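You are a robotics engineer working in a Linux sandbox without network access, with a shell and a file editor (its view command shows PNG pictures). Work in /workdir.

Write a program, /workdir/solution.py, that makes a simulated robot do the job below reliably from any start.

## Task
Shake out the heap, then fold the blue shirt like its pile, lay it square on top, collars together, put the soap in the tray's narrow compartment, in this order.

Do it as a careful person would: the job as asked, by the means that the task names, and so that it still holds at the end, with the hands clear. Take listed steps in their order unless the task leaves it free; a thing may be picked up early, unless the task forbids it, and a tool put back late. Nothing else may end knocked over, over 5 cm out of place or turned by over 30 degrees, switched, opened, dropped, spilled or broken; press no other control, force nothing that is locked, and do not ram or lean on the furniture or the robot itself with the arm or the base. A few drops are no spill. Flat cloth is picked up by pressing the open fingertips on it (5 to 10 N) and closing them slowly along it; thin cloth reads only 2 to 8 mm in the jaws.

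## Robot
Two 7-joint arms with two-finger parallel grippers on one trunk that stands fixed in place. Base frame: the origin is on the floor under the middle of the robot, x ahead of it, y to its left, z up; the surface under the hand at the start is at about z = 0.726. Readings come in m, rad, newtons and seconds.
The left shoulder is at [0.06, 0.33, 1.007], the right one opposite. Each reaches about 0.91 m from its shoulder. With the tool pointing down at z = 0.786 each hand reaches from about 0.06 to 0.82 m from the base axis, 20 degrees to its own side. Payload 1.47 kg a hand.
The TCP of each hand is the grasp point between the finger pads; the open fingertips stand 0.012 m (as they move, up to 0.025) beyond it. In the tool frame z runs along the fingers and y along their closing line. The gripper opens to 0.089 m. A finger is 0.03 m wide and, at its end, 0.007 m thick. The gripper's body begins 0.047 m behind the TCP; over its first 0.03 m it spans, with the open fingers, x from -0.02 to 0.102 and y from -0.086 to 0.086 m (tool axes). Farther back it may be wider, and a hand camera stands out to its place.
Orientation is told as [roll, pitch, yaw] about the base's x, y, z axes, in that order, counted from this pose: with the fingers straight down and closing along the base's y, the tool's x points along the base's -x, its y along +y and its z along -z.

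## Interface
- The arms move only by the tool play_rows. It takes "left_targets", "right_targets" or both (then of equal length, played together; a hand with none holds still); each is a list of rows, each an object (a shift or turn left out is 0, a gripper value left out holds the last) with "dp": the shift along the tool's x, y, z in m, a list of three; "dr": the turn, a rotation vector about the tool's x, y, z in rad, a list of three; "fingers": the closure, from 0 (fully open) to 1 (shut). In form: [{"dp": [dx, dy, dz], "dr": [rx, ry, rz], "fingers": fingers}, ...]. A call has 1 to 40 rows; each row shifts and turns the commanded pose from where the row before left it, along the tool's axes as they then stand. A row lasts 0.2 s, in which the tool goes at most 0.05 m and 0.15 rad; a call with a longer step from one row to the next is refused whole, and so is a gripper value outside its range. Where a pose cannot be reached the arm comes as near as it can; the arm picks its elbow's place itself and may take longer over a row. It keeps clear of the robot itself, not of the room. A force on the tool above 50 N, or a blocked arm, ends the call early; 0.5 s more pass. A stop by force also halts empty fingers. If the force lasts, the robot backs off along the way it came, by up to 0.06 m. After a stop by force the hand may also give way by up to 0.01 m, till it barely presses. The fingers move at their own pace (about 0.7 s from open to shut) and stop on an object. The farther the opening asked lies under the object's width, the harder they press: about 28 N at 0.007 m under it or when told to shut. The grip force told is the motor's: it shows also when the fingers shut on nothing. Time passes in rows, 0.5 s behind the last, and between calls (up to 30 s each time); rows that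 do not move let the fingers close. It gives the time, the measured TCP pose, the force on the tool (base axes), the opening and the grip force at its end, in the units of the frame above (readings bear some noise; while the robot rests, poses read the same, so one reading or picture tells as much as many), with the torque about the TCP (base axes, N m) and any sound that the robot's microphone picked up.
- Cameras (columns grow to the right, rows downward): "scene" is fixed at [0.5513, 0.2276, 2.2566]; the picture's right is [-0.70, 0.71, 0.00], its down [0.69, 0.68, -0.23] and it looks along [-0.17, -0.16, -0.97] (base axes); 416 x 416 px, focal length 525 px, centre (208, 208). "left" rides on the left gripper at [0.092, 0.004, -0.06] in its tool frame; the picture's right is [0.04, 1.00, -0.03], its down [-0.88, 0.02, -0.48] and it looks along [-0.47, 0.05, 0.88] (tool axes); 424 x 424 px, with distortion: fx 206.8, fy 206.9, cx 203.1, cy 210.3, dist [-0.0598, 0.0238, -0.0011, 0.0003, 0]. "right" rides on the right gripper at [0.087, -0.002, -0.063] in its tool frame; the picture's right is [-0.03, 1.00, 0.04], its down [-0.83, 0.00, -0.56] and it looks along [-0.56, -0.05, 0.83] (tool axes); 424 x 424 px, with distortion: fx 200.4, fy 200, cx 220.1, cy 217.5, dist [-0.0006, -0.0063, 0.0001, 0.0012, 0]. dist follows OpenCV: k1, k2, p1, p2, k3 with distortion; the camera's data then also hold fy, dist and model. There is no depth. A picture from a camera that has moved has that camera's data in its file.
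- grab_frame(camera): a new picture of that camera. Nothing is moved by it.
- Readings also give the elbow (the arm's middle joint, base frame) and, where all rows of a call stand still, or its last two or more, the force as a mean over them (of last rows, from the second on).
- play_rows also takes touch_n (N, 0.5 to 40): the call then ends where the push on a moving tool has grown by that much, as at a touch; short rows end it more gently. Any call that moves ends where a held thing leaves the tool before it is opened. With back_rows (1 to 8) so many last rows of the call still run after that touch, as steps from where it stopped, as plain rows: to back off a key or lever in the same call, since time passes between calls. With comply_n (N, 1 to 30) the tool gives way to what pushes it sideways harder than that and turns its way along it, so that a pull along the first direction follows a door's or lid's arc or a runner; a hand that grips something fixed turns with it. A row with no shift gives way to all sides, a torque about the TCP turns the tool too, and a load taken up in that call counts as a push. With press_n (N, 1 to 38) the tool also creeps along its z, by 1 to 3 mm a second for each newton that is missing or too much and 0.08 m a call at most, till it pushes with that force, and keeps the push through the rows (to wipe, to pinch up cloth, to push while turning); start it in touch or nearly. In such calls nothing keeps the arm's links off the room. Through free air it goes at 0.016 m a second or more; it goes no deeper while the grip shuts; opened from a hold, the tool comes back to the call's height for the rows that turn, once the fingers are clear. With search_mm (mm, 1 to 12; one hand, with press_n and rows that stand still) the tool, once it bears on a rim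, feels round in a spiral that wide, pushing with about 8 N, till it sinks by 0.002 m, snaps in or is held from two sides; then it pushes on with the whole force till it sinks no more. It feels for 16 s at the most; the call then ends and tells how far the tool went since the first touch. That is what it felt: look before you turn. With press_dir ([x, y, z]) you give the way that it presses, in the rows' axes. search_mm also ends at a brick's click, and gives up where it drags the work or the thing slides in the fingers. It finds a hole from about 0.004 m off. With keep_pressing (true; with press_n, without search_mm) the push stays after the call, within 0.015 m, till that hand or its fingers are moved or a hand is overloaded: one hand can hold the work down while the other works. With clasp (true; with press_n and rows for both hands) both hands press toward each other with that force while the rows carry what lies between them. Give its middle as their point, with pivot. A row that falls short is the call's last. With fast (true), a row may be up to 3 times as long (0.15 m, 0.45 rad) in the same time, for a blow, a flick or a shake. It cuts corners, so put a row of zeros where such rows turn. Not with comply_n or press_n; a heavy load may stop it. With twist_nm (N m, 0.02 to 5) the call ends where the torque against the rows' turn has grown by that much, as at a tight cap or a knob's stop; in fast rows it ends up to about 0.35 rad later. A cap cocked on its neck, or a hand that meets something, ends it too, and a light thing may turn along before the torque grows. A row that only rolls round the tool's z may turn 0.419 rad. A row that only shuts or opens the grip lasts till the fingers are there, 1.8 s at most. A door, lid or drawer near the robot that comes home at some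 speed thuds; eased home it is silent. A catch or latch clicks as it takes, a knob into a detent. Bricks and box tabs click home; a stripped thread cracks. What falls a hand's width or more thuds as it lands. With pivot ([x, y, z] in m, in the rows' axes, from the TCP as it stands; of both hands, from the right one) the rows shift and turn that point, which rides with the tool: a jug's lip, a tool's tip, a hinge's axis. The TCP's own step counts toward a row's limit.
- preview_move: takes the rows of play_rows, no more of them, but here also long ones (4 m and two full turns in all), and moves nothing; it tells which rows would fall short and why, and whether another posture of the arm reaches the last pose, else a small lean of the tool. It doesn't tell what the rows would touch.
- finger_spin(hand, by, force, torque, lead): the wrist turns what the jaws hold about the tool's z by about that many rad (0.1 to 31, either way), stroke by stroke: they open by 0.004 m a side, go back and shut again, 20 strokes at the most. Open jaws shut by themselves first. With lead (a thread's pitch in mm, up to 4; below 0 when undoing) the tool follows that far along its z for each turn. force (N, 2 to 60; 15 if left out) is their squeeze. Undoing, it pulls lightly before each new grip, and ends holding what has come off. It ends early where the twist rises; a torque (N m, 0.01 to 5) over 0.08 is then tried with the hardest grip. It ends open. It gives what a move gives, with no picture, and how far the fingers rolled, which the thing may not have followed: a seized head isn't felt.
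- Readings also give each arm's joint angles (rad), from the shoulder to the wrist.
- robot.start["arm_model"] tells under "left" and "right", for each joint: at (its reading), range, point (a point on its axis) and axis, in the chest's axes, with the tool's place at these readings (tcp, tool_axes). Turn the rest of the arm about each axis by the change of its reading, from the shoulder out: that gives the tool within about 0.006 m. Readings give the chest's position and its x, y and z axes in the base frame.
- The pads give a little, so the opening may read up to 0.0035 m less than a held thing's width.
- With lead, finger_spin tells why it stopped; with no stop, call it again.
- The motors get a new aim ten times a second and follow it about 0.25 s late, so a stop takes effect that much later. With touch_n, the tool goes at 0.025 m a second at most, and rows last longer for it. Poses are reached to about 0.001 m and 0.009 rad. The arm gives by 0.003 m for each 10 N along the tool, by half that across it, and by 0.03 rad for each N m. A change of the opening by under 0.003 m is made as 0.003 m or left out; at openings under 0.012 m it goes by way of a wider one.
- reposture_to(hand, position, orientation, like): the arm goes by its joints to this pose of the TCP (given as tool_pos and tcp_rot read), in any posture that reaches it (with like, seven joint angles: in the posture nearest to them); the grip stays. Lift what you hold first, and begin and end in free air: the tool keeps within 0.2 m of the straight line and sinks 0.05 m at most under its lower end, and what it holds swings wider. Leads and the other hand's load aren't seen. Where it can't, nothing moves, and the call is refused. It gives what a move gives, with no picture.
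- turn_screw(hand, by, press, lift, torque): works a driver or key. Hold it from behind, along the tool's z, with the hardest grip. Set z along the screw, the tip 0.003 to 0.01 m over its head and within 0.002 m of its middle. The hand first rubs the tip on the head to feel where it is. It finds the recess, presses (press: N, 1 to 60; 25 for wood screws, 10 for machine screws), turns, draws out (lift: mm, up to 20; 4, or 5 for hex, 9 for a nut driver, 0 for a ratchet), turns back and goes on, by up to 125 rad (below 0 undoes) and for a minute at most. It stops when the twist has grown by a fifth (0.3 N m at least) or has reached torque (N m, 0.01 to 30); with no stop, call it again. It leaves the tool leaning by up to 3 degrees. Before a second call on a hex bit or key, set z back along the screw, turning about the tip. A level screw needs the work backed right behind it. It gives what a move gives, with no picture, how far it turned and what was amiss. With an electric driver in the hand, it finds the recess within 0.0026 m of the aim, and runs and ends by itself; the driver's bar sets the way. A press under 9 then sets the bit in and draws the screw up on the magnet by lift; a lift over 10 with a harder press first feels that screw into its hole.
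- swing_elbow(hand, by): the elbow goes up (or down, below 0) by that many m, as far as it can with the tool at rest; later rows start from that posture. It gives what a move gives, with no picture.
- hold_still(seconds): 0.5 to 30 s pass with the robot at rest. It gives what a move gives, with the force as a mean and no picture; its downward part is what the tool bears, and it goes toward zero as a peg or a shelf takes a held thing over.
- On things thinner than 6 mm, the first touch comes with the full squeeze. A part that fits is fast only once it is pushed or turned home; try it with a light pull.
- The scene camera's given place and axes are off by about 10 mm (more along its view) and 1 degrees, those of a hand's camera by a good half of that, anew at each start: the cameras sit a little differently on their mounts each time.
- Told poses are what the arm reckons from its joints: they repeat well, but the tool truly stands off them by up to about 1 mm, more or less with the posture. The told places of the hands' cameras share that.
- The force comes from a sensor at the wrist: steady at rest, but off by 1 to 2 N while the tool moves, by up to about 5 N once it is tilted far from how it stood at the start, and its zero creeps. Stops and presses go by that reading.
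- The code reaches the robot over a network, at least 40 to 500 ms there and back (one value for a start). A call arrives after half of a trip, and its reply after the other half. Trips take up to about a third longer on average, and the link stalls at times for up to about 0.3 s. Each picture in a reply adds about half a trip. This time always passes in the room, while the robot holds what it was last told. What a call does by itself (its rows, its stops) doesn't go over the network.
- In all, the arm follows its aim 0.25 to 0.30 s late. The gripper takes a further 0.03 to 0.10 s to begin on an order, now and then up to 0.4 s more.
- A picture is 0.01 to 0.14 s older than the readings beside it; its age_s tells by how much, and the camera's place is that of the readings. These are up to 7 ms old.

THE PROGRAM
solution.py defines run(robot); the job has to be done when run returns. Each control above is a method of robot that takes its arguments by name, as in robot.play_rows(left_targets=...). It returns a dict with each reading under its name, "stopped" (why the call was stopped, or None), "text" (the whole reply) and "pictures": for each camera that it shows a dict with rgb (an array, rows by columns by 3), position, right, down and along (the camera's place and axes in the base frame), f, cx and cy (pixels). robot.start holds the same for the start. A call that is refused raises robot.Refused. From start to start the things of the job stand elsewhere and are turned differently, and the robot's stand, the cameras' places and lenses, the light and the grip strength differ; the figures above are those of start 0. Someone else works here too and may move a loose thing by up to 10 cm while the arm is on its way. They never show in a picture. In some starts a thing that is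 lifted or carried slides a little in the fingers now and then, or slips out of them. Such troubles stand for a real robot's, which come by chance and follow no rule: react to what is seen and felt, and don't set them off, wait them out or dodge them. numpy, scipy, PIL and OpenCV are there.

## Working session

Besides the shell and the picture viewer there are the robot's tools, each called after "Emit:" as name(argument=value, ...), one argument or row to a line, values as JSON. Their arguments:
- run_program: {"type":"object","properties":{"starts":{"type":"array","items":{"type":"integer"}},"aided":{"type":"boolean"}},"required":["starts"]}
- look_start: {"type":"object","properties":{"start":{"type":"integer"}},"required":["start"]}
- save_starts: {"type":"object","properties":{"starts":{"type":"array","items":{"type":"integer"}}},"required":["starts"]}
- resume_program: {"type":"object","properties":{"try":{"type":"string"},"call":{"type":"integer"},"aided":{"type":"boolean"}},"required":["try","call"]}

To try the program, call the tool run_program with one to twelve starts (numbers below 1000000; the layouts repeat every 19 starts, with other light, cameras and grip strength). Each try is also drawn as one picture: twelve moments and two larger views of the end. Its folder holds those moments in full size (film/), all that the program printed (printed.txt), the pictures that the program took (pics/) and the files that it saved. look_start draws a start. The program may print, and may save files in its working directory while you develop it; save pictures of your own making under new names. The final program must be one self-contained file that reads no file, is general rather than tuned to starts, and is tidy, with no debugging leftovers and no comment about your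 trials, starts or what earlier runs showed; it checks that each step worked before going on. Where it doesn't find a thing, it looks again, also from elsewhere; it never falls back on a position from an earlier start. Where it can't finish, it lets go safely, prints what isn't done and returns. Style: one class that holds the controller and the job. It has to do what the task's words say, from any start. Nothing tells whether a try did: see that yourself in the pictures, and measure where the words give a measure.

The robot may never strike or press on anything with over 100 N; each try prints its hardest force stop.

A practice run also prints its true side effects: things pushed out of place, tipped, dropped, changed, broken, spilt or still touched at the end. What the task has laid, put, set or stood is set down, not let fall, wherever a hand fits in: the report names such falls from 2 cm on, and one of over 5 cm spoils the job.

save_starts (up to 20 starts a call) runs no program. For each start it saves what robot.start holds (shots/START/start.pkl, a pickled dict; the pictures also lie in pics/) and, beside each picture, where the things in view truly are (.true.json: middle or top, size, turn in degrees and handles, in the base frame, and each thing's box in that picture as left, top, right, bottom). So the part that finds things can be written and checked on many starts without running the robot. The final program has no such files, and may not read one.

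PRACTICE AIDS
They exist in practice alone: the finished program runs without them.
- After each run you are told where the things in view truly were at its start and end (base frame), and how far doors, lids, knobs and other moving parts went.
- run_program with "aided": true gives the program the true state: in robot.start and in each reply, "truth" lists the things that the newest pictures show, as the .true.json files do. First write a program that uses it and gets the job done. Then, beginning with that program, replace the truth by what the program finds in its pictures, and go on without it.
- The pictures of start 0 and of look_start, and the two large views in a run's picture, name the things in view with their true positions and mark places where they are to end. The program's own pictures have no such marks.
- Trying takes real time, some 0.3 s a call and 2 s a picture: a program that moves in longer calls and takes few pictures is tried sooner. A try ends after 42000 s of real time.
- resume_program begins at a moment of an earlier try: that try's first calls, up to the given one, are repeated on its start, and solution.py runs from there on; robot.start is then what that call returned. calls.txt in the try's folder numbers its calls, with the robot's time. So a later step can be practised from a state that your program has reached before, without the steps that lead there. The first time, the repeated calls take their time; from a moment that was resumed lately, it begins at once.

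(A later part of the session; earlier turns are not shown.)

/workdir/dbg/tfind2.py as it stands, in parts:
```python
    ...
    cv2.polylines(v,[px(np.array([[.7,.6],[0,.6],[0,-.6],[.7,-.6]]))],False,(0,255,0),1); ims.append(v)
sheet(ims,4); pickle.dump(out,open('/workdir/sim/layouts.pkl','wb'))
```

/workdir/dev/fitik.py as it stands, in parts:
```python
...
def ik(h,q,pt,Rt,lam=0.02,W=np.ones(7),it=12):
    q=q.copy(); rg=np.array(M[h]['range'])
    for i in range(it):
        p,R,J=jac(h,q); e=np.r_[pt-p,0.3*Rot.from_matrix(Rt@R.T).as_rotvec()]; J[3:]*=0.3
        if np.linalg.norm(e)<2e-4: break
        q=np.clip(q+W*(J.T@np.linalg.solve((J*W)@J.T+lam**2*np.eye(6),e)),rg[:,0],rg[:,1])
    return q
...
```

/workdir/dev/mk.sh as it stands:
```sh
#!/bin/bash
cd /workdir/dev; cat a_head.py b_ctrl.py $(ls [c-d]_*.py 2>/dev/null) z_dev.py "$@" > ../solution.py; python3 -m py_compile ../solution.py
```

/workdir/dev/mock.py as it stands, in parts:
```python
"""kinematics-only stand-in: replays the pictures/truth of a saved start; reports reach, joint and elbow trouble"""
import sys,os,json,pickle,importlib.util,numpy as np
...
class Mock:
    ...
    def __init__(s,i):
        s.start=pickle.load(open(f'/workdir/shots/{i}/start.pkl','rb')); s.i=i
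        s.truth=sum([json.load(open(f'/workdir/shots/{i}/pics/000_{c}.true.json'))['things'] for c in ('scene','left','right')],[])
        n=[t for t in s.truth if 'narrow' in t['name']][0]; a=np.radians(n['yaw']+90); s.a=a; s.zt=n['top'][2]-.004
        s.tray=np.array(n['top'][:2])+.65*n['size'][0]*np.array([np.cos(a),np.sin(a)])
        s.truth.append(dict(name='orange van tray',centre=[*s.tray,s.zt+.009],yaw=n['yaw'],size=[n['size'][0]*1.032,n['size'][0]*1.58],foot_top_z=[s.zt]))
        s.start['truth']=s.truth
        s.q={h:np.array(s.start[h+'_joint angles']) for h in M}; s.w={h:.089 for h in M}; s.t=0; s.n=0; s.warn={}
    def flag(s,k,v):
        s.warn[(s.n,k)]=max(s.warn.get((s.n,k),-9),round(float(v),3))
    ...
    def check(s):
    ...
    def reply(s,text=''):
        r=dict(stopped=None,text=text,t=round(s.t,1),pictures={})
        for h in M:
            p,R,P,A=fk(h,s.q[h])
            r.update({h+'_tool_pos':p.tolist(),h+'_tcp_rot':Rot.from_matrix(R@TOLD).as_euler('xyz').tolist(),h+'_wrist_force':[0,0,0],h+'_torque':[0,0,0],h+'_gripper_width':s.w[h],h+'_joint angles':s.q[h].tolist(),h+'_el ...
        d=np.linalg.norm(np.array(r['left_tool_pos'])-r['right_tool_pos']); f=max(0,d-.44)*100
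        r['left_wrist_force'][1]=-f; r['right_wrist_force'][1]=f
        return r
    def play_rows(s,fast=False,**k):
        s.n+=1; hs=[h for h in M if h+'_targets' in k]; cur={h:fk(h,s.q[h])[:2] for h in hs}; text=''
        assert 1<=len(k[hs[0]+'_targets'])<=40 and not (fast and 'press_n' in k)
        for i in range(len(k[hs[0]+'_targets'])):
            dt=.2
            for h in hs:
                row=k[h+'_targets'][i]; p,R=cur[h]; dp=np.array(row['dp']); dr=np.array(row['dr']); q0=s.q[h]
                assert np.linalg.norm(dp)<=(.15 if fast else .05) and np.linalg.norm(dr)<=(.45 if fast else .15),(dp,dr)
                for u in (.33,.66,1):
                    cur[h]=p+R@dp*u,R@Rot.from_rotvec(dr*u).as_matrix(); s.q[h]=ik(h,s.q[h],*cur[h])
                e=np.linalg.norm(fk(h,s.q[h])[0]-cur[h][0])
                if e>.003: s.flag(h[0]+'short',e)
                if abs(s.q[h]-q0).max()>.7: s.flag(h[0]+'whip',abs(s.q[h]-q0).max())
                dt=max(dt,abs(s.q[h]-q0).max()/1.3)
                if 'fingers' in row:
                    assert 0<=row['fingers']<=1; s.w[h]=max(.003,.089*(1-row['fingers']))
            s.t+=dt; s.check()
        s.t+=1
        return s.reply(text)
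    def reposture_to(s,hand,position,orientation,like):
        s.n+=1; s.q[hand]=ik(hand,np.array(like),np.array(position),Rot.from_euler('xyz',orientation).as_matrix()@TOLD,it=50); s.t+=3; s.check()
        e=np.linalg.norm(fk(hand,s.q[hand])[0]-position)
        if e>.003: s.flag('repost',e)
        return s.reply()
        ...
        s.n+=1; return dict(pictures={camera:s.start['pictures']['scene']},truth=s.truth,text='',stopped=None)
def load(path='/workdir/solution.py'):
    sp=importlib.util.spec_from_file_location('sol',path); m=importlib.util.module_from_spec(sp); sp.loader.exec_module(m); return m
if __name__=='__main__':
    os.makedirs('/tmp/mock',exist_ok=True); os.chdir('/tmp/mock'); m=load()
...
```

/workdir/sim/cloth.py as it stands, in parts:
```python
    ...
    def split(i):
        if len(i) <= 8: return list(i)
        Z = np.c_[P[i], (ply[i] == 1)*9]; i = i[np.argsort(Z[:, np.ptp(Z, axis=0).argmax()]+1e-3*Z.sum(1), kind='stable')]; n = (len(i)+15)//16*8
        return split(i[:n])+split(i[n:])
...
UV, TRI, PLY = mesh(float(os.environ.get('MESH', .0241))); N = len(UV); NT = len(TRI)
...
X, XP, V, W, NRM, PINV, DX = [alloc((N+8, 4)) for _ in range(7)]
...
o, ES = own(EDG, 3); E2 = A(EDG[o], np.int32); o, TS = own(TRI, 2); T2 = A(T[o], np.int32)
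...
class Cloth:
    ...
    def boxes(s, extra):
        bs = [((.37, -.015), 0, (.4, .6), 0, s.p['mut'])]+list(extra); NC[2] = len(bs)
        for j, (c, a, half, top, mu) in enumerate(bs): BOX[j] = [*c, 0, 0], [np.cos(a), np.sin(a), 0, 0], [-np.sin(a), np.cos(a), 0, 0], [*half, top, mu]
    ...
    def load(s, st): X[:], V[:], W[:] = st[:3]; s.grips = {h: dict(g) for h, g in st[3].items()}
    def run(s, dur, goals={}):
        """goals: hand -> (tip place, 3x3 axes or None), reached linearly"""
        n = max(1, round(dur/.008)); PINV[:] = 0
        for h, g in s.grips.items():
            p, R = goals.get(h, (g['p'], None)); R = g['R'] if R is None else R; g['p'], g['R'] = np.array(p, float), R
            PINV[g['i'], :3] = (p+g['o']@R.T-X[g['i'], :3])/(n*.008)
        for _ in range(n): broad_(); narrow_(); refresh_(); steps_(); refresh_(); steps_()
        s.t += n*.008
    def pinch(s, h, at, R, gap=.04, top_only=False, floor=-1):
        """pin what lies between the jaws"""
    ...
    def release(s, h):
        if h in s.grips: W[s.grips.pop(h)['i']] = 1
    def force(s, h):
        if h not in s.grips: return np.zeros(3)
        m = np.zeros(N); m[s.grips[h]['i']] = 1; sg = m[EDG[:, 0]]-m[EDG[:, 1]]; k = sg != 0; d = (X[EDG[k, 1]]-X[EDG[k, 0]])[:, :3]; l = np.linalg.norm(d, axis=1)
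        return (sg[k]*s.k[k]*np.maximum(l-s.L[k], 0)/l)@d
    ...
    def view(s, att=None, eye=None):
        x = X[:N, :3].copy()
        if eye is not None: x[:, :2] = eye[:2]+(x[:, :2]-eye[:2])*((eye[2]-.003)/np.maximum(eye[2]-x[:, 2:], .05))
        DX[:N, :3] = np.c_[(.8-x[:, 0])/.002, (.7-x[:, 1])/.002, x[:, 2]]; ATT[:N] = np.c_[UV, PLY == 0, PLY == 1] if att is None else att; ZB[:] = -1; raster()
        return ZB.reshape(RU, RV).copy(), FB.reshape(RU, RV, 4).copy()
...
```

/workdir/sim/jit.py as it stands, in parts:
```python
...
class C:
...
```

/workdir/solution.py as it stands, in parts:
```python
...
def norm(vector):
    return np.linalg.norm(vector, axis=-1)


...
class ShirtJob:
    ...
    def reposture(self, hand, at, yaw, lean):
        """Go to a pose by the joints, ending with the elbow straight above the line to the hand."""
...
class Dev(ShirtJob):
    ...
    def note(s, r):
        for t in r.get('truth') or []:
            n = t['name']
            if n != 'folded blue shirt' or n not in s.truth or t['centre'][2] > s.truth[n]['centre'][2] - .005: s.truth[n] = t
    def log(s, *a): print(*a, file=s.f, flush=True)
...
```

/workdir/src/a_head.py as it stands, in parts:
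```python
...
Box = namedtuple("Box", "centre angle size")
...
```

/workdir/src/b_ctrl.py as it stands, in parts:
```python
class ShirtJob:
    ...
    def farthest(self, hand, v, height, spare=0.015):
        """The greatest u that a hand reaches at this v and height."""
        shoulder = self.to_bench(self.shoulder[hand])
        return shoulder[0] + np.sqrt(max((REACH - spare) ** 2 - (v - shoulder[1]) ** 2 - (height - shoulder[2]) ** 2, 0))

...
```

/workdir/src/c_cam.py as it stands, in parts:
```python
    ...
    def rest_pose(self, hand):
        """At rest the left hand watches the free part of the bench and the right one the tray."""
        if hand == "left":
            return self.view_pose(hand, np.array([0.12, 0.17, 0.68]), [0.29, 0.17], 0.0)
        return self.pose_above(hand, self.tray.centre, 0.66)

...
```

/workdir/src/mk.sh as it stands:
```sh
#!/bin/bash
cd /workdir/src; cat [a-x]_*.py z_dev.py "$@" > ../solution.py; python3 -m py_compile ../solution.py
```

View /workdir/dbg/t.png

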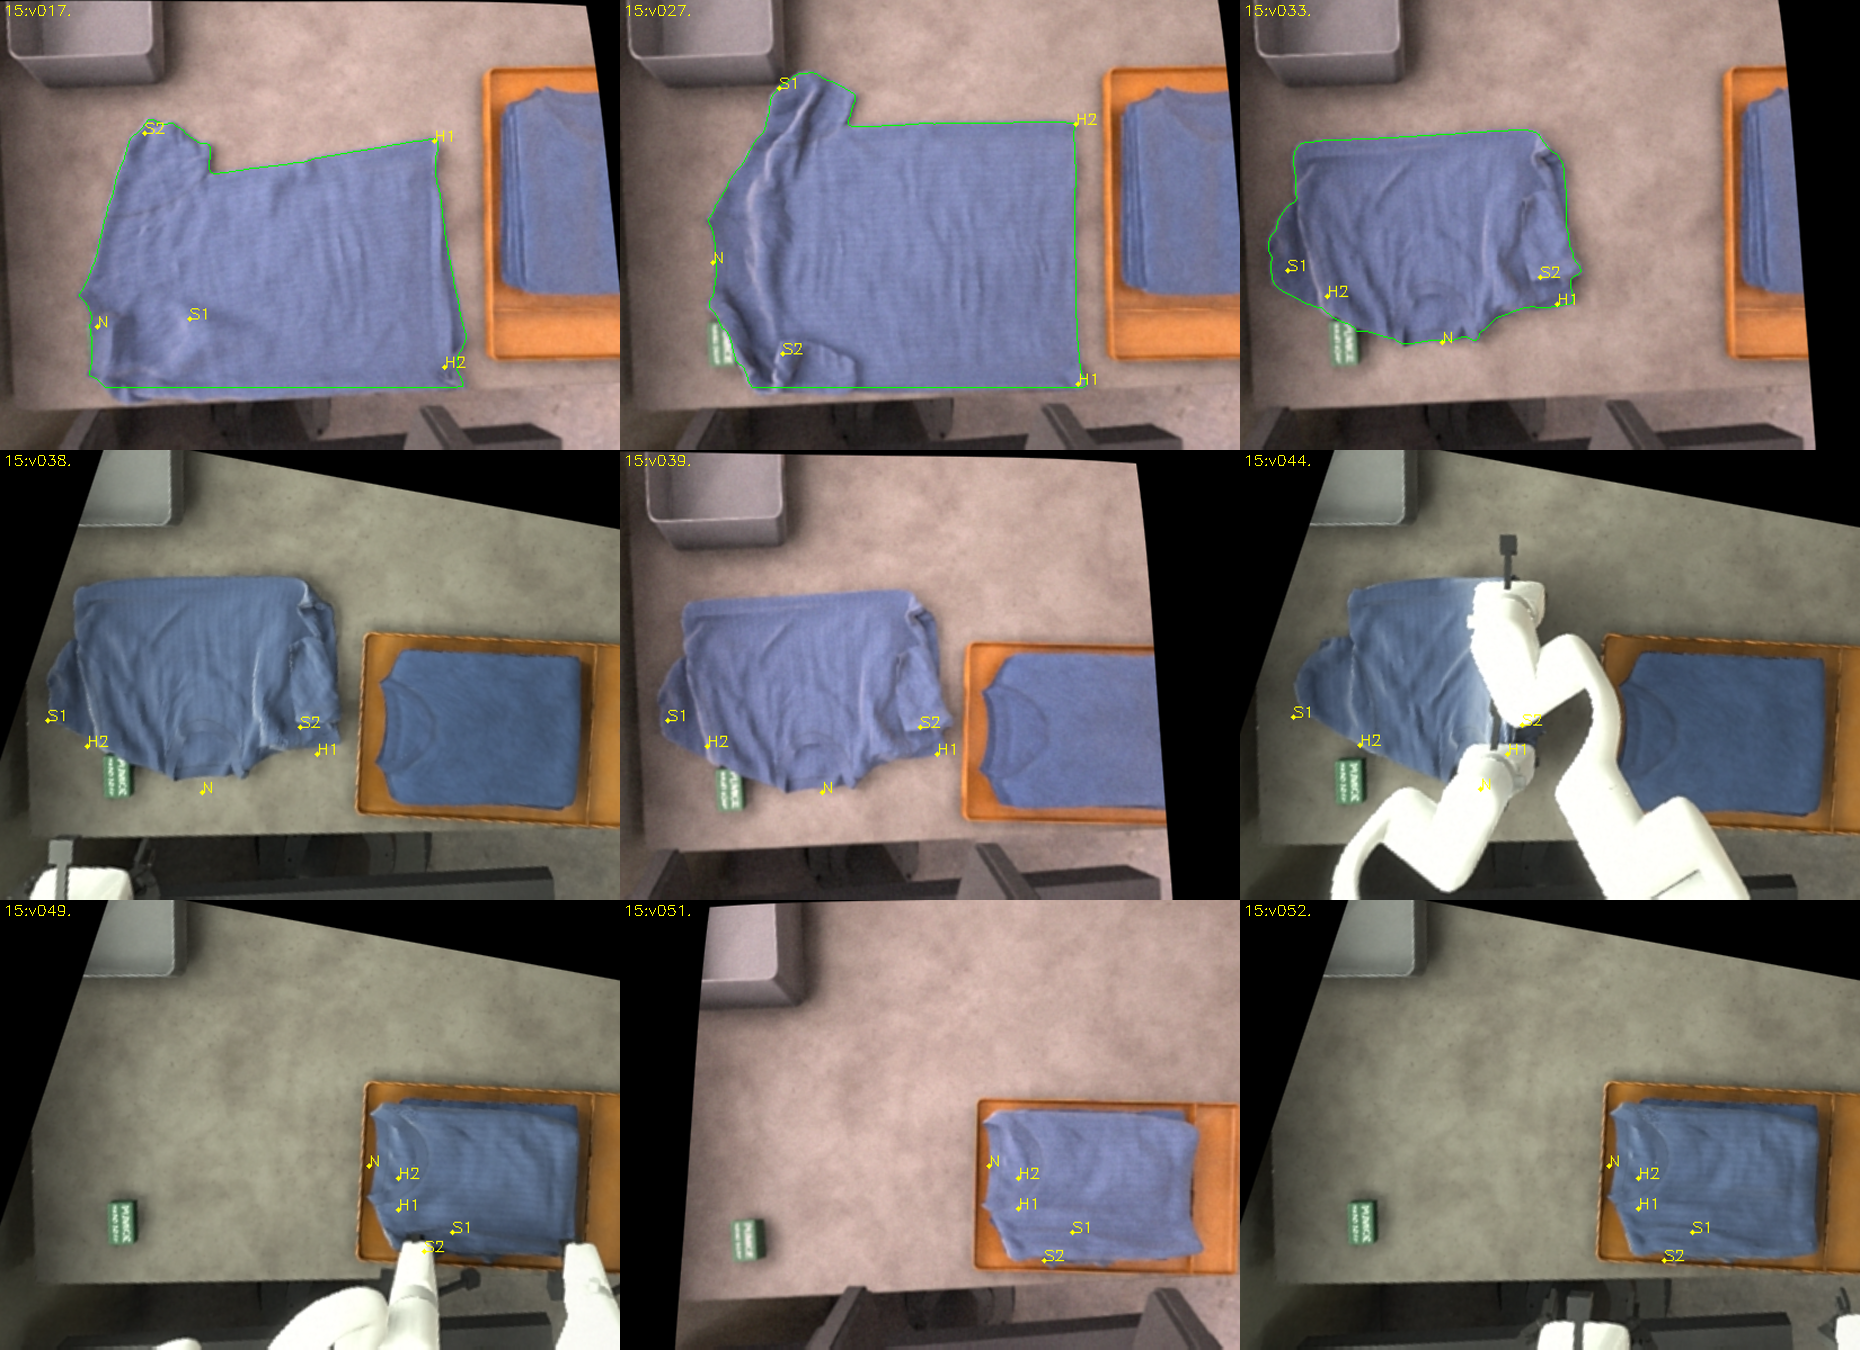

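```bash
cd /workdir; python3 - <<'E'
import pickle,numpy as np
d=pickle.load(open('sim/layouts.pkl','rb'))
for i in (4,5,10,13):
    L=d[i]; s=np.array([0,.03]); t=L['turn']; L['origin'][:2]-=[-np.sin(t)*.03,np.cos(t)*.03]
    for k in ('tray','pile','soap','basket'): L[k]=(L[k][0]+s,*L[k][1:])
d[4]['tray']=(np.array([.30,-.41]),-.047,np.array([.47,.305]))
d[12]['basket']=(np.array([.39,.395]),0.,np.array([.29,.228]))
pickle.dump(d,open('sim/layouts2.pkl','wb'))
E
sed -i 's/bs = \[((.37, -.015), 0, (.4, .6), 0/bs = [((.4, 0.), 0, (.4, .6), 0/' sim/cloth.py
cat > sim/standin.py <<'E'
"""local stand-in robot: arm kinematics + local cloth + crude pictures"""
import sys, os; sys.path[:0] = ['/workdir/sim', '/workdir/dev']
import cloth as C
from cloth import X, N, UV, PLY, cv2
from mock import *
def unit(a): return np.array([np.cos(a), np.sin(a)])
def ax(a): return np.array([unit(a), unit(a+np.pi/2)])
def quad(b): return b[0]+np.array([[1, 1], [1, -1], [-1, -1], [-1, 1]])*b[2]/2@ax(b[1])
def wrap(a): return (a+np.pi) % (2*np.pi)-np.pi
def key(x, y): return X[np.linalg.norm(UV-[x, y], axis=1).argmin(), :3].astype(float)
class Robot(Mock):
    def __init__(s, i, seed=0, **par):
        s.start = pickle.load(open(f'/workdir/shots/{i}/start.pkl', 'rb')); L = pickle.load(open('/workdir/sim/layouts2.pkl', 'rb'))[i]
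        s.o, s.a = L['origin'], L['turn']; s.B = Rot.from_rotvec([0, 0, s.a]).as_matrix(); s.tray = s.base([.3, -.41, 0])[:2]
        s.box = {k: list(L[k]) for k in ('tray', 'soap', 'basket')}; s.home = {k: list(v) for k, v in s.box.items()}
        s.q = {h: np.array(s.start[h+'_joint angles']) for h in M}; s.w = {h: .089 for h in M}; s.t = 0; s.n = 0; s.warn = {}; s.active = 0
        s.cam = {}
        for h in M:
            p, R = fk(h, s.q[h])[:2]; c = s.start['pictures'][h]; s.cam[h] = {k: R.T@(np.array(c[k])-p*(k == 'position')) for k in ('position', 'right', 'down', 'along')}
        s.r = r = np.random.RandomState(seed); s.c = C.Cloth(**{**dict(muc=r.uniform(.4, .7), mut=r.uniform(.4, .6), bend=r.uniform(1.5e-6, 4e-6), th=.0035), **par})
        X[:] = pickle.load(open(f'/workdir/sim/data/{seed%200}.pkl', 'rb'))[0][0]; X[:N, :2] += [.02, .02]
        s.held = {h: None for h in M}; s.gap = dict(s.w); s.wake = 0; s.lag = {}; s.film = None; s.solids()
    def base(s, p): return np.asarray(p, float)@s.B.T+s.o
    def tip(s, h): p, R = fk(h, s.q[h])[:2]; return (p+.025*R[:, 2]-s.o)@s.B, s.B.T@R
    def pile(s): t = s.box['tray']; return t[0]+.028*unit(t[1]), t[1], np.array([.35, .286])
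    def solids(s):
        t, p, b = s.box['tray'], s.pile(), s.box['basket']; s.c.boxes([(t[0], t[1], t[2]/2-.01, .016, .4), (p[0], p[1], p[2]/2, .043, .6), (b[0], b[1], b[2]/2-.04, .05, .3)])
    def floor(s, p):
        b = s.pile(); f = .043*(abs(ax(b[1])@(p[:2]-b[0])) < b[2]/2).all()
        return f+min(.0005*((np.linalg.norm(X[:N, :2]-p[:2], axis=1) < .02) & (X[:N, 2] < f+.05)).sum(), .006)
    def push(s, h): p = s.tip(h)[0]; return max(s.floor(p)-p[2]-.013*(s.w[h]/.089)**4, 0)*3300 if not s.held[h] else 0
    def reply(s, text=''):
        r = super().reply(text)
        for h in M: r[h+'_wrist_force'] = (s.B@(s.c.force(h)+[0, 0, s.push(h)])).tolist(); r[h+'_finger_force'] = 28*(bool(s.held[h]) or s.w[h] < .001)
        return r
    def jaws(s, h, want):
        p, R = s.tip(h); yaw = np.arctan2(R[1, 1], R[0, 1])+np.pi/2
        if s.held[h]:
            if want > s.w[h]+.004: s.c.release(h); s.wake = .6*(s.held[h][0] == 'cloth'); s.held[h] = None; s.gap[h] = s.w[h] = want
            return
        if want > .035: s.gap[h] = want
        b = s.box['basket']; rel = lambda k: (k, ax(yaw)@(s.box[k][0]-p[:2]), s.box[k][1]-yaw)
        if want < .046 < s.w[h] and p[2] < .024 and np.linalg.norm(p[:2]-s.box['soap'][0]) < .02: s.held[h] = rel('soap'); want = .046
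        elif want < .002 < s.w[h]:
            if .02 < p[2] < .085 and abs((ax(b[1])@(p[:2]-b[0]))[1]+b[2][1]/2) < .02 and abs((ax(b[1])@(p[:2]-b[0]))[0]) < .14: s.held[h] = rel('basket'); want = .003
            elif p[2] < s.floor(p)+.02 and s.c.pinch(h, p, R, min(s.gap[h], .05)-.005):
                s.held[h] = ('cloth',); want = .004; s.lag[h] = [p, p]
        s.w[h] = want
    def follow(s, dt):
        goals = {}
        for h in M:
            p, R = s.tip(h); yaw = np.arctan2(R[1, 1], R[0, 1])+np.pi/2; k = s.held[h]; t = s.box['tray']
            if k and k[0] == 'cloth': l = s.lag[h]; g = 1-.6**(dt/.04); l[0] = l[0]+g*(p-l[0]); l[1] = l[1]+g*(l[0]-l[1]); goals[h] = (l[1], R)
            elif k:
                b = s.box[k[0]]; so = s.box['soap']; loc = ax(b[1])@(so[0]-b[0]); a0 = b[1]; b[:2] = p[:2]+k[1]@ax(yaw), wrap(yaw+k[2])
                if k[0] == 'basket' and (abs(loc) < b[2]/2).all(): so[:2] = b[0]+loc@ax(b[1]), so[1]+b[1]-a0
            elif p[2] < .003 and s.w[h] > .08 and np.linalg.norm(p[:2]-t[0]+(t[2][0]/2-.003)*unit(t[1])) < .025:
                d = wrap(yaw-t[1]); s.side = getattr(s, 'side', 0) if abs(d) < .6 else np.sign(d)
                if d*s.side < .36: t[1] = wrap(yaw-.33*s.side); t[0] = p[:2]+(t[2][0]/2-.003)*unit(t[1])
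        if goals or s.wake > 0:
            s.solids(); s.c.run(dt, goals); s.wake -= dt; s.active += dt
        s.t += dt
    def play_rows(s, fast=False, touch_n=None, **k):
        s.n += 1; hs = [h for h in M if h+'_targets' in k]; cur = {h: fk(h, s.q[h])[:2] for h in hs}; stop = None; short = False
        assert 1 <= len(k[hs[0]+'_targets']) <= 40
        for i in range(len(k[hs[0]+'_targets'])):
            dt = .2; qs = {h: [] for h in hs}
            for h in hs:
                row = k[h+'_targets'][i]; p, R = cur[h]; dp = np.array(row['dp']); dr = np.array(row['dr']); q = s.q[h]
                assert np.linalg.norm(dp) <= (.15 if fast else .05) and np.linalg.norm(dr) <= (.45 if fast else .15), (dp, dr)
                for u in (.25, .5, .75, 1):
                    cur[h] = p+R@dp*u, R@Rot.from_rotvec(dr*u).as_matrix(); q = ik(h, q, *cur[h]); qs[h].append(q)
                e = np.linalg.norm(fk(h, q)[0]-cur[h][0]); short |= e > .02
                if e > .004: s.flag(h[0]+'short', e)
                if abs(s.q[h]-q).max() > .8: s.flag(h[0]+'whip', abs(s.q[h]-q).max())
                dt = max(dt, abs(s.q[h]-q).max()/1.5)
                if 'fingers' in row: assert 0 <= row['fingers'] <= 1; s.jaws(h, .089*(1-row['fingers']))
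            for j in range(4):
                for h in hs: s.q[h] = qs[h][j]
                s.follow(dt/4)
                if max(s.push(h) for h in hs) > (touch_n or 50): stop = 'stopped by force'; break
            s.check()
            if s.film is not None and s.c.grips: s.film.append((s.n, X.copy()))
            if stop or short: break
        for j in range(14): s.follow(.048)
        s.t += .3
        return {**s.reply(), 'stopped': stop}
    def grab_frame(s, camera):
        s.n += 1; s.t += .7; c = dict(s.start['pictures'][camera])
        if camera in M:
            p, R = fk(camera, s.q[camera])[:2]; c.update({k: R@v+p*(k == 'position') for k, v in s.cam[camera].items()}); c['dist'] = np.zeros(5); c['fy'] = c['f']
        eye = (c['position']-s.o)@s.B; im = np.zeros((C.RU, C.RV, 3), np.uint8); im[:] = 170, 155, 145
        def prism(b, top, col, foot=0):
            q = np.vstack([eye[:2]+(quad(b)-eye[:2])*(eye[2]-.003)/max(eye[2]-z, .02) for z in (foot, top)])
            cv2.fillConvexPoly(im, cv2.convexHull(np.int32(np.round(([.8, .7]-q)[:, ::-1]/.002*8))), col, shift=3)
        prism(s.box['basket'], .085, (110, 105, 105)); prism(s.box['tray'], .017, (215, 120, 45)); prism(s.pile(), .043, (100, 115, 170), .01); prism(s.box['soap'], .026, (70, 130, 85))
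        z, a = s.c.view(eye=eye); m = z > -1; front = a[..., 2] > a[..., 3]; col = np.zeros(im.shape)+[110, 122, 185]; col[front] = 100, 135, 185
        col[np.hypot(a[..., 0], (a[..., 1]-.668)*np.where(front, 1, 2.2)) < .098] = 55, 60, 110; col[a[..., 1] < .012] = 130, 110, 215; col[abs(a[..., 0]) > .243] *= [.8, 1.2, 1]
        z = np.maximum(z, 0); g = np.gradient(cv2.GaussianBlur(z, (0, 0), 1), .002); col *= np.clip(1+.35*(g[0]*.5+g[1])+40*np.minimum(z-cv2.GaussianBlur(z, (0, 0), 3), 0), .5, 1.3)[..., None]; im[m] = col[m].clip(0, 255)
        n = len(c['rgb']); j, i = np.meshgrid(np.arange(n)+.5, np.arange(n)+.5)
        d = (np.array(c['along'])+((j-c['cx'])/c['f'])[..., None]*c['right']+((i-c['cy'])/c['f'])[..., None]*c['down'])@s.B; hit = eye[:2]+d[..., :2]*(.003-eye[2])/np.minimum(d[..., 2:], -1e-3)
        c['rgb'] = cv2.remap(im, np.float32(([.8, .7]-hit)[..., ::-1]/.002), None, cv2.INTER_LINEAR, borderValue=(90, 85, 80))
        if camera in M: c['rgb'][330:] = 30; c['rgb'][245:, 70:150] = 30; c['rgb'][245:, 280:360] = 30
        K = s.base([key(*k) for k in ((-.241, 0), (.241, 0), (.368, .503), (-.368, .503), (0, .649))])
        return dict(pictures={camera: c}, truth=[dict(name='blue shirt', own_corners=K[:4].tolist(), neck=K[4].tolist(), lies_open='')], text='', stopped=None)
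def controller(r, path='/workdir/solution.py'):
    m = load(path)
    class Sim(m.Dev):
        def calibrate(s, shots): s.origin[2] = r.o[2]+.002
        def find_bench(s, *a): s.origin[:2] = r.o[:2]; s.turn = r.a
        def find_basket(s, *a): return m.Box(*r.box['basket']), .085
        def front_shows(s, *a): return s.true_face()
        def cleared(s):
            s.origin[:] = r.o; s.turn = r.a; s.tray = s.tray_home = m.Box(*r.box['tray']); s.pile = m.Box(*r.pile()); s.basket_home = m.Box(*r.box['basket']); s.basket_rim = .085
            b = r.box['basket']; v = .58-b[2][1]; b[:2] = np.array([min(s.farthest('left', v, .055, .005)-.075, .55), v])+b[2]/2, 0.; s.basket = m.Box(*b); r.box['soap'][:2] = b[0]-[.04, 0], 0.
            for h in M: s.reposture(h, s.rest_pose(h))
    return Sim(r), m
E
cat > sim/r1.py <<'E'
from standin import *
from multiprocessing import Pool
import traceback, shutil, time
def job(a):
    i, seed = a; d = f'/tmp/sim/{i}_{seed}'; shutil.rmtree(d, ignore_errors=True); os.makedirs(d); os.chdir(d); t = time.time()
    r = Robot(i, seed); c, m = controller(r); out = ''
    try: exec(sys.argv[1], {**vars(m), **globals(), 'c': c, 'r': r, 'm': m})
    except Exception: out = traceback.format_exc()[-700:]
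    L = {int(l[1:l.index(']')]): l.split()[1] for l in open('log.txt') if l[0] == '['}
    print(i, seed, 't=%.0f/%.0f real %.0f' % (r.t, r.active, time.time()-t), ' '.join(f'{n}{L.get(n,"")}:{k}={v}' for (n, k), v in r.warn.items()), out, flush=True)
if __name__ == '__main__': Pool(2).map(job, eval(sys.argv[2]), 1)
E
echo 'def experiment(c): c.survey(); c.clear_bench()' > /tmp/e.py; src/mk.sh /tmp/e.py; cd sim; timeout 500 python3 r1.py 'c.survey(); c.clear_bench()' '[(i,i) for i in range(19)]'
```

```text
1 1 t=90/0 real 2 13<module>/survey:wall=0.109 17locate_tray/look_at:wall=0.109 19survey/rest:wall=0.076 20put_basket/look_at:wall=0.036 22put_basket/look_at:wall=0.059 24put_basket/move_basket:wall=0.056 24put_basket/move_basket:lwhip=0.826 44locate_soap/look_at:lwhip=0.854 
0 0 t=87/0 real 2  
2 2 t=89/0 real 2 13<module>/survey:wall=0.007 17locate_tray/look_at:wall=0.007 45locate_soap/look_at:lwhip=0.933 
3 3 t=87/0 real 2  
4 4 t=85/0 real 2  
5 5 t=93/0 real 2 10<module>/survey:wall=0.028 13<module>/survey:wall=0.14 17locate_tray/look_at:wall=0.14 19survey/rest:wall=0.1 20put_basket/look_at:wall=0.076 22put_basket/look_at:wall=0.1 24put_basket/move_basket:wall=0.071 32put_basket/look_at:wall=0.053 34put_basket/look_at:wall=0.073 36locate_soap/look_at:wall=0.117 38clear_bench/carry_soap:wall=0.181 39clear_bench/carry_soap:wall=0.147 40clear_bench/carry_soap:wall=0.147 41clear_bench/carry_soap:wall=0.177 42clear_bench/carry_soap:wall=0.058 43clear_bench/carry_soap:wall=0.058 44clear_bench/carry_soap:wall=0.056 45locate_soap/look_at:wall=0.037 45locate_soap/look_at:lwhip=0.996 47put_basket/look_at:wall=0.079 49put_basket/look_at:wall=0.086 51put_basket/move_basket:wall=0.074 
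6 6 t=87/0 real 2  
7 7 t=85/0 real 2  
8 8 t=92/0 real 2 42clear_bench/carry_soap:wall=0.01 43clear_bench/carry_soap:wall=0.011 44clear_bench/carry_soap:wall=0.011 45clear_bench/carry_soap:wall=0.008 46locate_soap/look_at:lwhip=0.913 
9 9 t=92/0 real 2 46locate_soap/look_at:lwhip=1.002 52put_basket/move_basket:lwhip=0.829 
10 10 t=91/0 real 2 35locate_soap/look_at:wall=0.105 37clear_bench/carry_soap:wall=0.108 38clear_bench/carry_soap:wall=0.088 39clear_bench/carry_soap:wall=0.088 40clear_bench/carry_soap:wall=0.095 41clear_bench/carry_soap:wall=0.004 42clear_bench/carry_soap:wall=0.004 43clear_bench/carry_soap:wall=0.004 44locate_soap/look_at:wall=0.021 
11 11 t=93/0 real 2 7<module>/survey:wall=0.006 10<module>/survey:wall=0.01 13<module>/survey:wall=0.043 17locate_tray/look_at:wall=0.043 20put_basket/look_at:wall=0.06 22put_basket/look_at:wall=0.061 24put_basket/move_basket:wall=0.102 38clear_bench/carry_soap:wall=0.075 39clear_bench/carry_soap:wall=0.079 40clear_bench/carry_soap:wall=0.079 41clear_bench/carry_soap:wall=0.072 42clear_bench/carry_soap:wall=0.013 43clear_bench/carry_soap:wall=0.013 44clear_bench/carry_soap:wall=0.009 
13 13 t=88/0 real 2 13<module>/survey:wall=0.083 17locate_tray/look_at:wall=0.083 19survey/rest:wall=0.051 20put_basket/look_at:wall=0.01 22put_basket/look_at:wall=0.027 24put_basket/move_basket:wall=0.009 36locate_soap/look_at:wall=0.025 38clear_bench/carry_soap:wall=0.021 41clear_bench/carry_soap:wall=0.009 45locate_soap/look_at:lwhip=0.838 47put_basket/look_at:wall=0.013 49put_basket/look_at:wall=0.017 51put_basket/move_basket:wall=0.006 
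12 12 t=93/0 real 2  
14 14 t=91/0 real 2 10<module>/survey:wall=0.017 13<module>/survey:wall=0.161 17locate_tray/look_at:wall=0.161 19survey/rest:wall=0.114 20put_basket/look_at:wall=0.145 22put_basket/look_at:wall=0.162 24put_basket/move_basket:wall=0.133 32put_basket/look_at:wall=0.038 34put_basket/look_at:wall=0.059 36locate_soap/look_at:wall=0.111 38clear_bench/carry_soap:wall=0.089 41clear_bench/carry_soap:wall=0.058 45locate_soap/look_at:wall=0.015 47put_basket/look_at:wall=0.045 49put_basket/look_at:wall=0.056 51put_basket/move_basket:wall=0.039 
15 15 t=85/0 real 2 13<module>/survey:wall=0.01 17locate_tray/look_at:wall=0.01 33put_basket/look_at:wall=0.002 35locate_soap/look_at:wall=0.061 37clear_bench/carry_soap:wall=0.006 40clear_bench/carry_soap:wall=0.004 44locate_soap/look_at:lwhip=1.024 48put_basket/look_at:wall=0.002 
16 16 t=74/0 real 2 10<module>/survey:wall=0.014 13<module>/survey:wall=0.138 17locate_tray/look_at:wall=0.138 19survey/rest:wall=0.099 20put_basket/look_at:wall=0.088 22put_basket/look_at:wall=0.105 24locate_soap/look_at:wall=0.146 26clear_bench/carry_soap:wall=0.092 29clear_bench/carry_soap:wall=0.086 33locate_soap/look_at:wall=0.077 35put_basket/look_at:wall=0.113 37put_basket/look_at:wall=0.116 39put_basket/move_basket:wall=0.102 
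17 17 t=95/0 real 2 24put_basket/move_basket:lwhip=1.152 
18 18 t=96/0 real 2 7<module>/survey:wall=0.019 10<module>/survey:wall=0.066 13<module>/survey:wall=0.179 17locate_tray/look_at:wall=0.179 19survey/rest:wall=0.13 20put_basket/look_at:wall=0.139 22put_basket/look_at:wall=0.16 24put_basket/move_basket:wall=0.15 32put_basket/look_at:wall=0.065 34put_basket/look_at:wall=0.081 36locate_soap/look_at:wall=0.108 38locate_soap/look_at:wall=0.093 40clear_bench/carry_soap:wall=0.195 41clear_bench/carry_soap:wall=0.129 42clear_bench/carry_soap:wall=0.129 43clear_bench/carry_soap:wall=0.191 
```

```bash
cd /workdir; ls runs/013_start18/film; python3 - <<'E'
import cv2,glob,numpy as np
f=sorted(glob.glob('runs/013_start18/film/*'))
ims=[cv2.resize(cv2.imread(x),(620,520)) for x in [f[0],f[-1],f[-2],'shots/18/pics/000_scene.png','shots/14/pics/000_scene.png','shots/18/pics/000_left.png']]
cv2.imwrite('dbg/t.png',np.vstack([np.hstack(ims[:3]),np.hstack(ims[3:])]))
E
cat /tmp/sim/18_18/log.txt | cut -c1-150 | head -60; python3 -c "
import pickle;m=pickle.load(open('shots/0/start.pkl','rb'))['arm_model'];print(m['left']['range'],m['right']['range'])"
```

```text
00_0s.png
01_0s.png
02_8s.png
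03_8s.png
04_8s.png
05_8s.png
06_15s.png
07_15s.png
08_15s.png
09_15s.png
10_15s.png
11_15s.png
[1] survey/reposture 0s t=3  r:[ 0.157 -0.412  0.541] w=89.0 F=[0. 0. 0.]
[2] pic right <module>/survey [28, 2, 1] [15, 0, 0] [18, 11, 0] [31, -3, 0] [34, 1, 2] 
   find_tray Box(centre=([ 0.219, -0.458]), angle=(0.00552480622381557), size=([0.502, 0.329]))
[3] survey/reposture 0s t=6.7  r:[ 0.25  -0.412  0.346] w=89.0 F=[0. 0. 0.]
[4] survey/reposture 0s t=9.7  l:[0.091 0.17  0.56 ] w=89.0 F=[0. 0. 0.]
[5] pic left <module>/survey [36, 8, 1] [23, 5, 0] [26, 17, 0] [39, 2, 0] [42, 7, 2] 
[6] pic right <module>/survey [36, 8, 1] [23, 5, 0] [26, 17, 0] [39, 2, 0] [42, 7, 2] 
[7] <module>/survey 0s t=13.1  l:[0.243 0.135 0.364] w=89.0 F=[0. 0. 0.] r:[ 0.215 -0.197  0.38 ] w=89.0 F=[0. 0. 0.]
[8] pic left <module>/survey [36, 8, 1] [23, 5, 0] [26, 17, 0] [39, 2, 0] [42, 7, 2] 
[9] pic right <module>/survey [36, 8, 1] [23, 5, 0] [26, 17, 0] [39, 2, 0] [42, 7, 2] 
[10] <module>/survey 0s t=16.3  l:[0.243 0.319 0.382] w=89.0 F=[0. 0. 0.] r:[ 0.263 -0.252  0.431] w=89.0 F=[0. 0. 0.]
[11] pic left <module>/survey [36, 8, 1] [23, 5, 0] [26, 17, 0] [39, 2, 0] [42, 7, 2] 
[12] pic right <module>/survey [36, 8, 1] [23, 5, 0] [26, 17, 0] [39, 2, 0] [42, 7, 2] 
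[13] <module>/survey 0s t=19.3  l:[0.225 0.469 0.503] w=89.0 F=[0. 0. 0.] r:[ 0.168 -0.315  0.542] w=89.0 F=[0. 0. 0.]
[14] pic left <module>/survey [36, 8, 1] [23, 5, 0] [26, 17, 0] [39, 2, 0] [42, 7, 2] 
[15] pic right <module>/survey [36, 8, 1] [23, 5, 0] [26, 17, 0] [39, 2, 0] [42, 7, 2] 
[16] pic scene <module>/survey [36, 8, 1] [23, 5, 0] [26, 17, 0] [39, 2, 0] [42, 7, 2] 
   find_tray Box(centre=([ 0.296, -0.4  ]), angle=(0.0), size=([0.496, 0.324]))
[17] locate_tray/look_at 0s t=22.6  r:[ 0.152 -0.312  0.541] w=89.0 F=[0. 0. 0.]
[18] pic right locate_tray/look_at [33, 8, 0] [20, 6, 0] [22, 18, 0] [36, 3, 0] [39, 8, 1] 
   find_tray Box(centre=([ 0.277, -0.395]), angle=(0.027020451145295388), size=([0.497, 0.325]))
   find_pile Box(centre=([ 0.305, -0.395]), angle=(0.028294407542248434), size=([0.351, 0.287]))
[19] survey/rest 0s t=24.9  l:[0.091 0.17  0.56 ] w=89.0 F=[0. 0. 0.] r:[ 0.149 -0.312  0.542] w=89.0 F=[0. 0. 0.]
[20] put_basket/look_at 0s t=26.5  l:[0.251 0.374 0.431] w=89.0 F=[0. 0. 0.]
[21] pic left put_basket/look_at [33, 8, 0] [20, 6, 0] [22, 18, 0] [36, 3, 0] [39, 8, 1] 
[22] put_basket/look_at 0s t=28.4  l:[0.244 0.458 0.431] w=89.0 F=[0. 0. 0.]
[23] pic left put_basket/look_at [33, 8, 0] [20, 6, 0] [22, 18, 0] [36, 3, 0] [39, 8, 1] 
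[24] put_basket/move_basket 0s t=30.9  l:[0.313 0.349 0.137] w=50.0 F=[0. 0. 0.]
[25] straighten/reposture 0s t=33.9  l:[0.313 0.349 0.137] w=50.0 F=[0. 0. 0.]
[26] put_basket/move_basket 0s t=35.2  l:[0.313 0.349 0.092] w=50.0 F=[0. 0. 0.]
[27] put_basket/move_basket 0s t=36.4  l:[0.313 0.349 0.057] w=50.0 F=[0. 0. 0.]
[28] put_basket/move_basket 0s t=37.6  l:[0.313 0.349 0.057] w=3.0 F=[0. 0. 0.]
[29] put_basket/move_basket 0s t=39.0  l:[0.355 0.352 0.059] w=3.0 F=[0. 0. 0.]
[30] put_basket/move_basket 0s t=40.2  l:[0.355 0.352 0.059] w=40.0 F=[0. 0. 0.]
[31] put_basket/move_basket 0s t=41.6  l:[0.325 0.352 0.159] w=40.0 F=[0. 0. 0.]
[32] put_basket/look_at 0s t=43.3  l:[0.289 0.375 0.431] w=89.0 F=[0. 0. 0.]
[33] pic left put_basket/look_at [33, 8, 0] [20, 6, 0] [22, 18, 0] [36, 3, 0] [39, 8, 1] 
[34] put_basket/look_at 0s t=45.2  l:[0.283 0.46  0.431] w=89.0 F=[0. 0. 0.]
[35] pic left put_basket/look_at [33, 8, 0] [20, 6, 0] [22, 18, 0] [36, 3, 0] [39, 8, 1] 
[36] locate_soap/look_at 0s t=47.4  l:[0.12 0.42 0.21] w=89.0 F=[0. 0. 0.]
[37] pic left locate_soap/look_at [33, 8, 0] [20, 6, 0] [22, 18, 0] [36, 3, 0] [39, 8, 1] 
   find_soap Box(centre=([0.093, 0.481]), angle=(1.0121970231492585), size=([0.081, 0.062]))
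[38] locate_soap/look_at 0s t=49.3  l:[0.125 0.474 0.222] w=89.0 F=[0. 0. 0.]
[39] pic left locate_soap/look_at [33, 8, 0] [20, 6, 0] [22, 18, 0] [36, 3, 0] [39, 8, 1] 
   find_soap Box(centre=([0.092, 0.482]), angle=(1.0121970231492585), size=([0.08 , 0.061]))
[40] clear_bench/carry_soap 0s t=52.8  l:[0.092 0.482 0.035] w=75.0 F=[0. 0. 0.]
[41] clear_bench/carry_soap 0s t=54.0  l:[0.092 0.482 0.01 ] w=75.0 F=[0. 0. 0.]
[42] clear_bench/carry_soap 0s t=55.1  l:[0.092 0.482 0.01 ] w=46.0 F=[0. 0. 0.]
[43] clear_bench/carry_soap 0s t=60.3  l:[0.385 0.466 0.025] w=46.0 F=[0. 0. 0.]
[44] clear_bench/carry_soap 0s t=61.5  l:[0.385 0.466 0.006] w=46.0 F=[0. 0. 0.]
[45] clear_bench/carry_soap 0s t=62.6  l:[0.385 0.466 0.006] w=58.0 F=[0. 0. 0.]
[46] clear_bench/carry_soap 0s t=64.4  l:[0.385 0.466 0.146] w=58.0 F=[0. 0. 0.]
[47] locate_soap/look_at 0s t=66.3  l:[0.291 0.478 0.181] w=89.0 F=[0. 0. 0.]
[48] pic left locate_soap/look_at [33, 8, 0] [20, 6, 0] [22, 18, 0] [36, 3, 0] [39, 8, 1] 
   find_soap Box(centre=([0.385, 0.46 ]), angle=(0.0), size=([0.082, 0.052]))
[49] put_basket/look_at 0s t=68.6  l:[0.289 0.375 0.431] w=89.0 F=[0. 0. 0.]
[50] pic left put_basket/look_at [33, 8, 0] [20, 6, 0] [22, 18, 0] [36, 3, 0] [39, 8, 1] 
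[51] put_basket/look_at 0s t=70.5  l:[0.283 0.46  0.431] w=89.0 F=[0. 0. 0.]
[52] pic left put_basket/look_at [33, 8, 0] [20, 6, 0] [22, 18, 0] [36, 3, 0] [39, 8, 1] 
[53] put_basket/move_basket 0s t=73.1  l:[0.355 0.352 0.137] w=50.0 F=[0. 0. 0.]
[[-3.05433, 3.05433], [-2.02458, 2.05949], [-3.05433, 3.05433], [-0.05236, 3.15905], [-3.05433, 3.05433], [-1.65806, 3.10669], [-3.05433, 3.05433]] [[-3.05433, 3.05433], [-2.02458, 2.05949], [-3.05433, 3.05433], [-0.05236, 3.15905], [-3.05433, 3.05433], [-1.65806, 3.10669], [-3.05433, 3.05433]]
```

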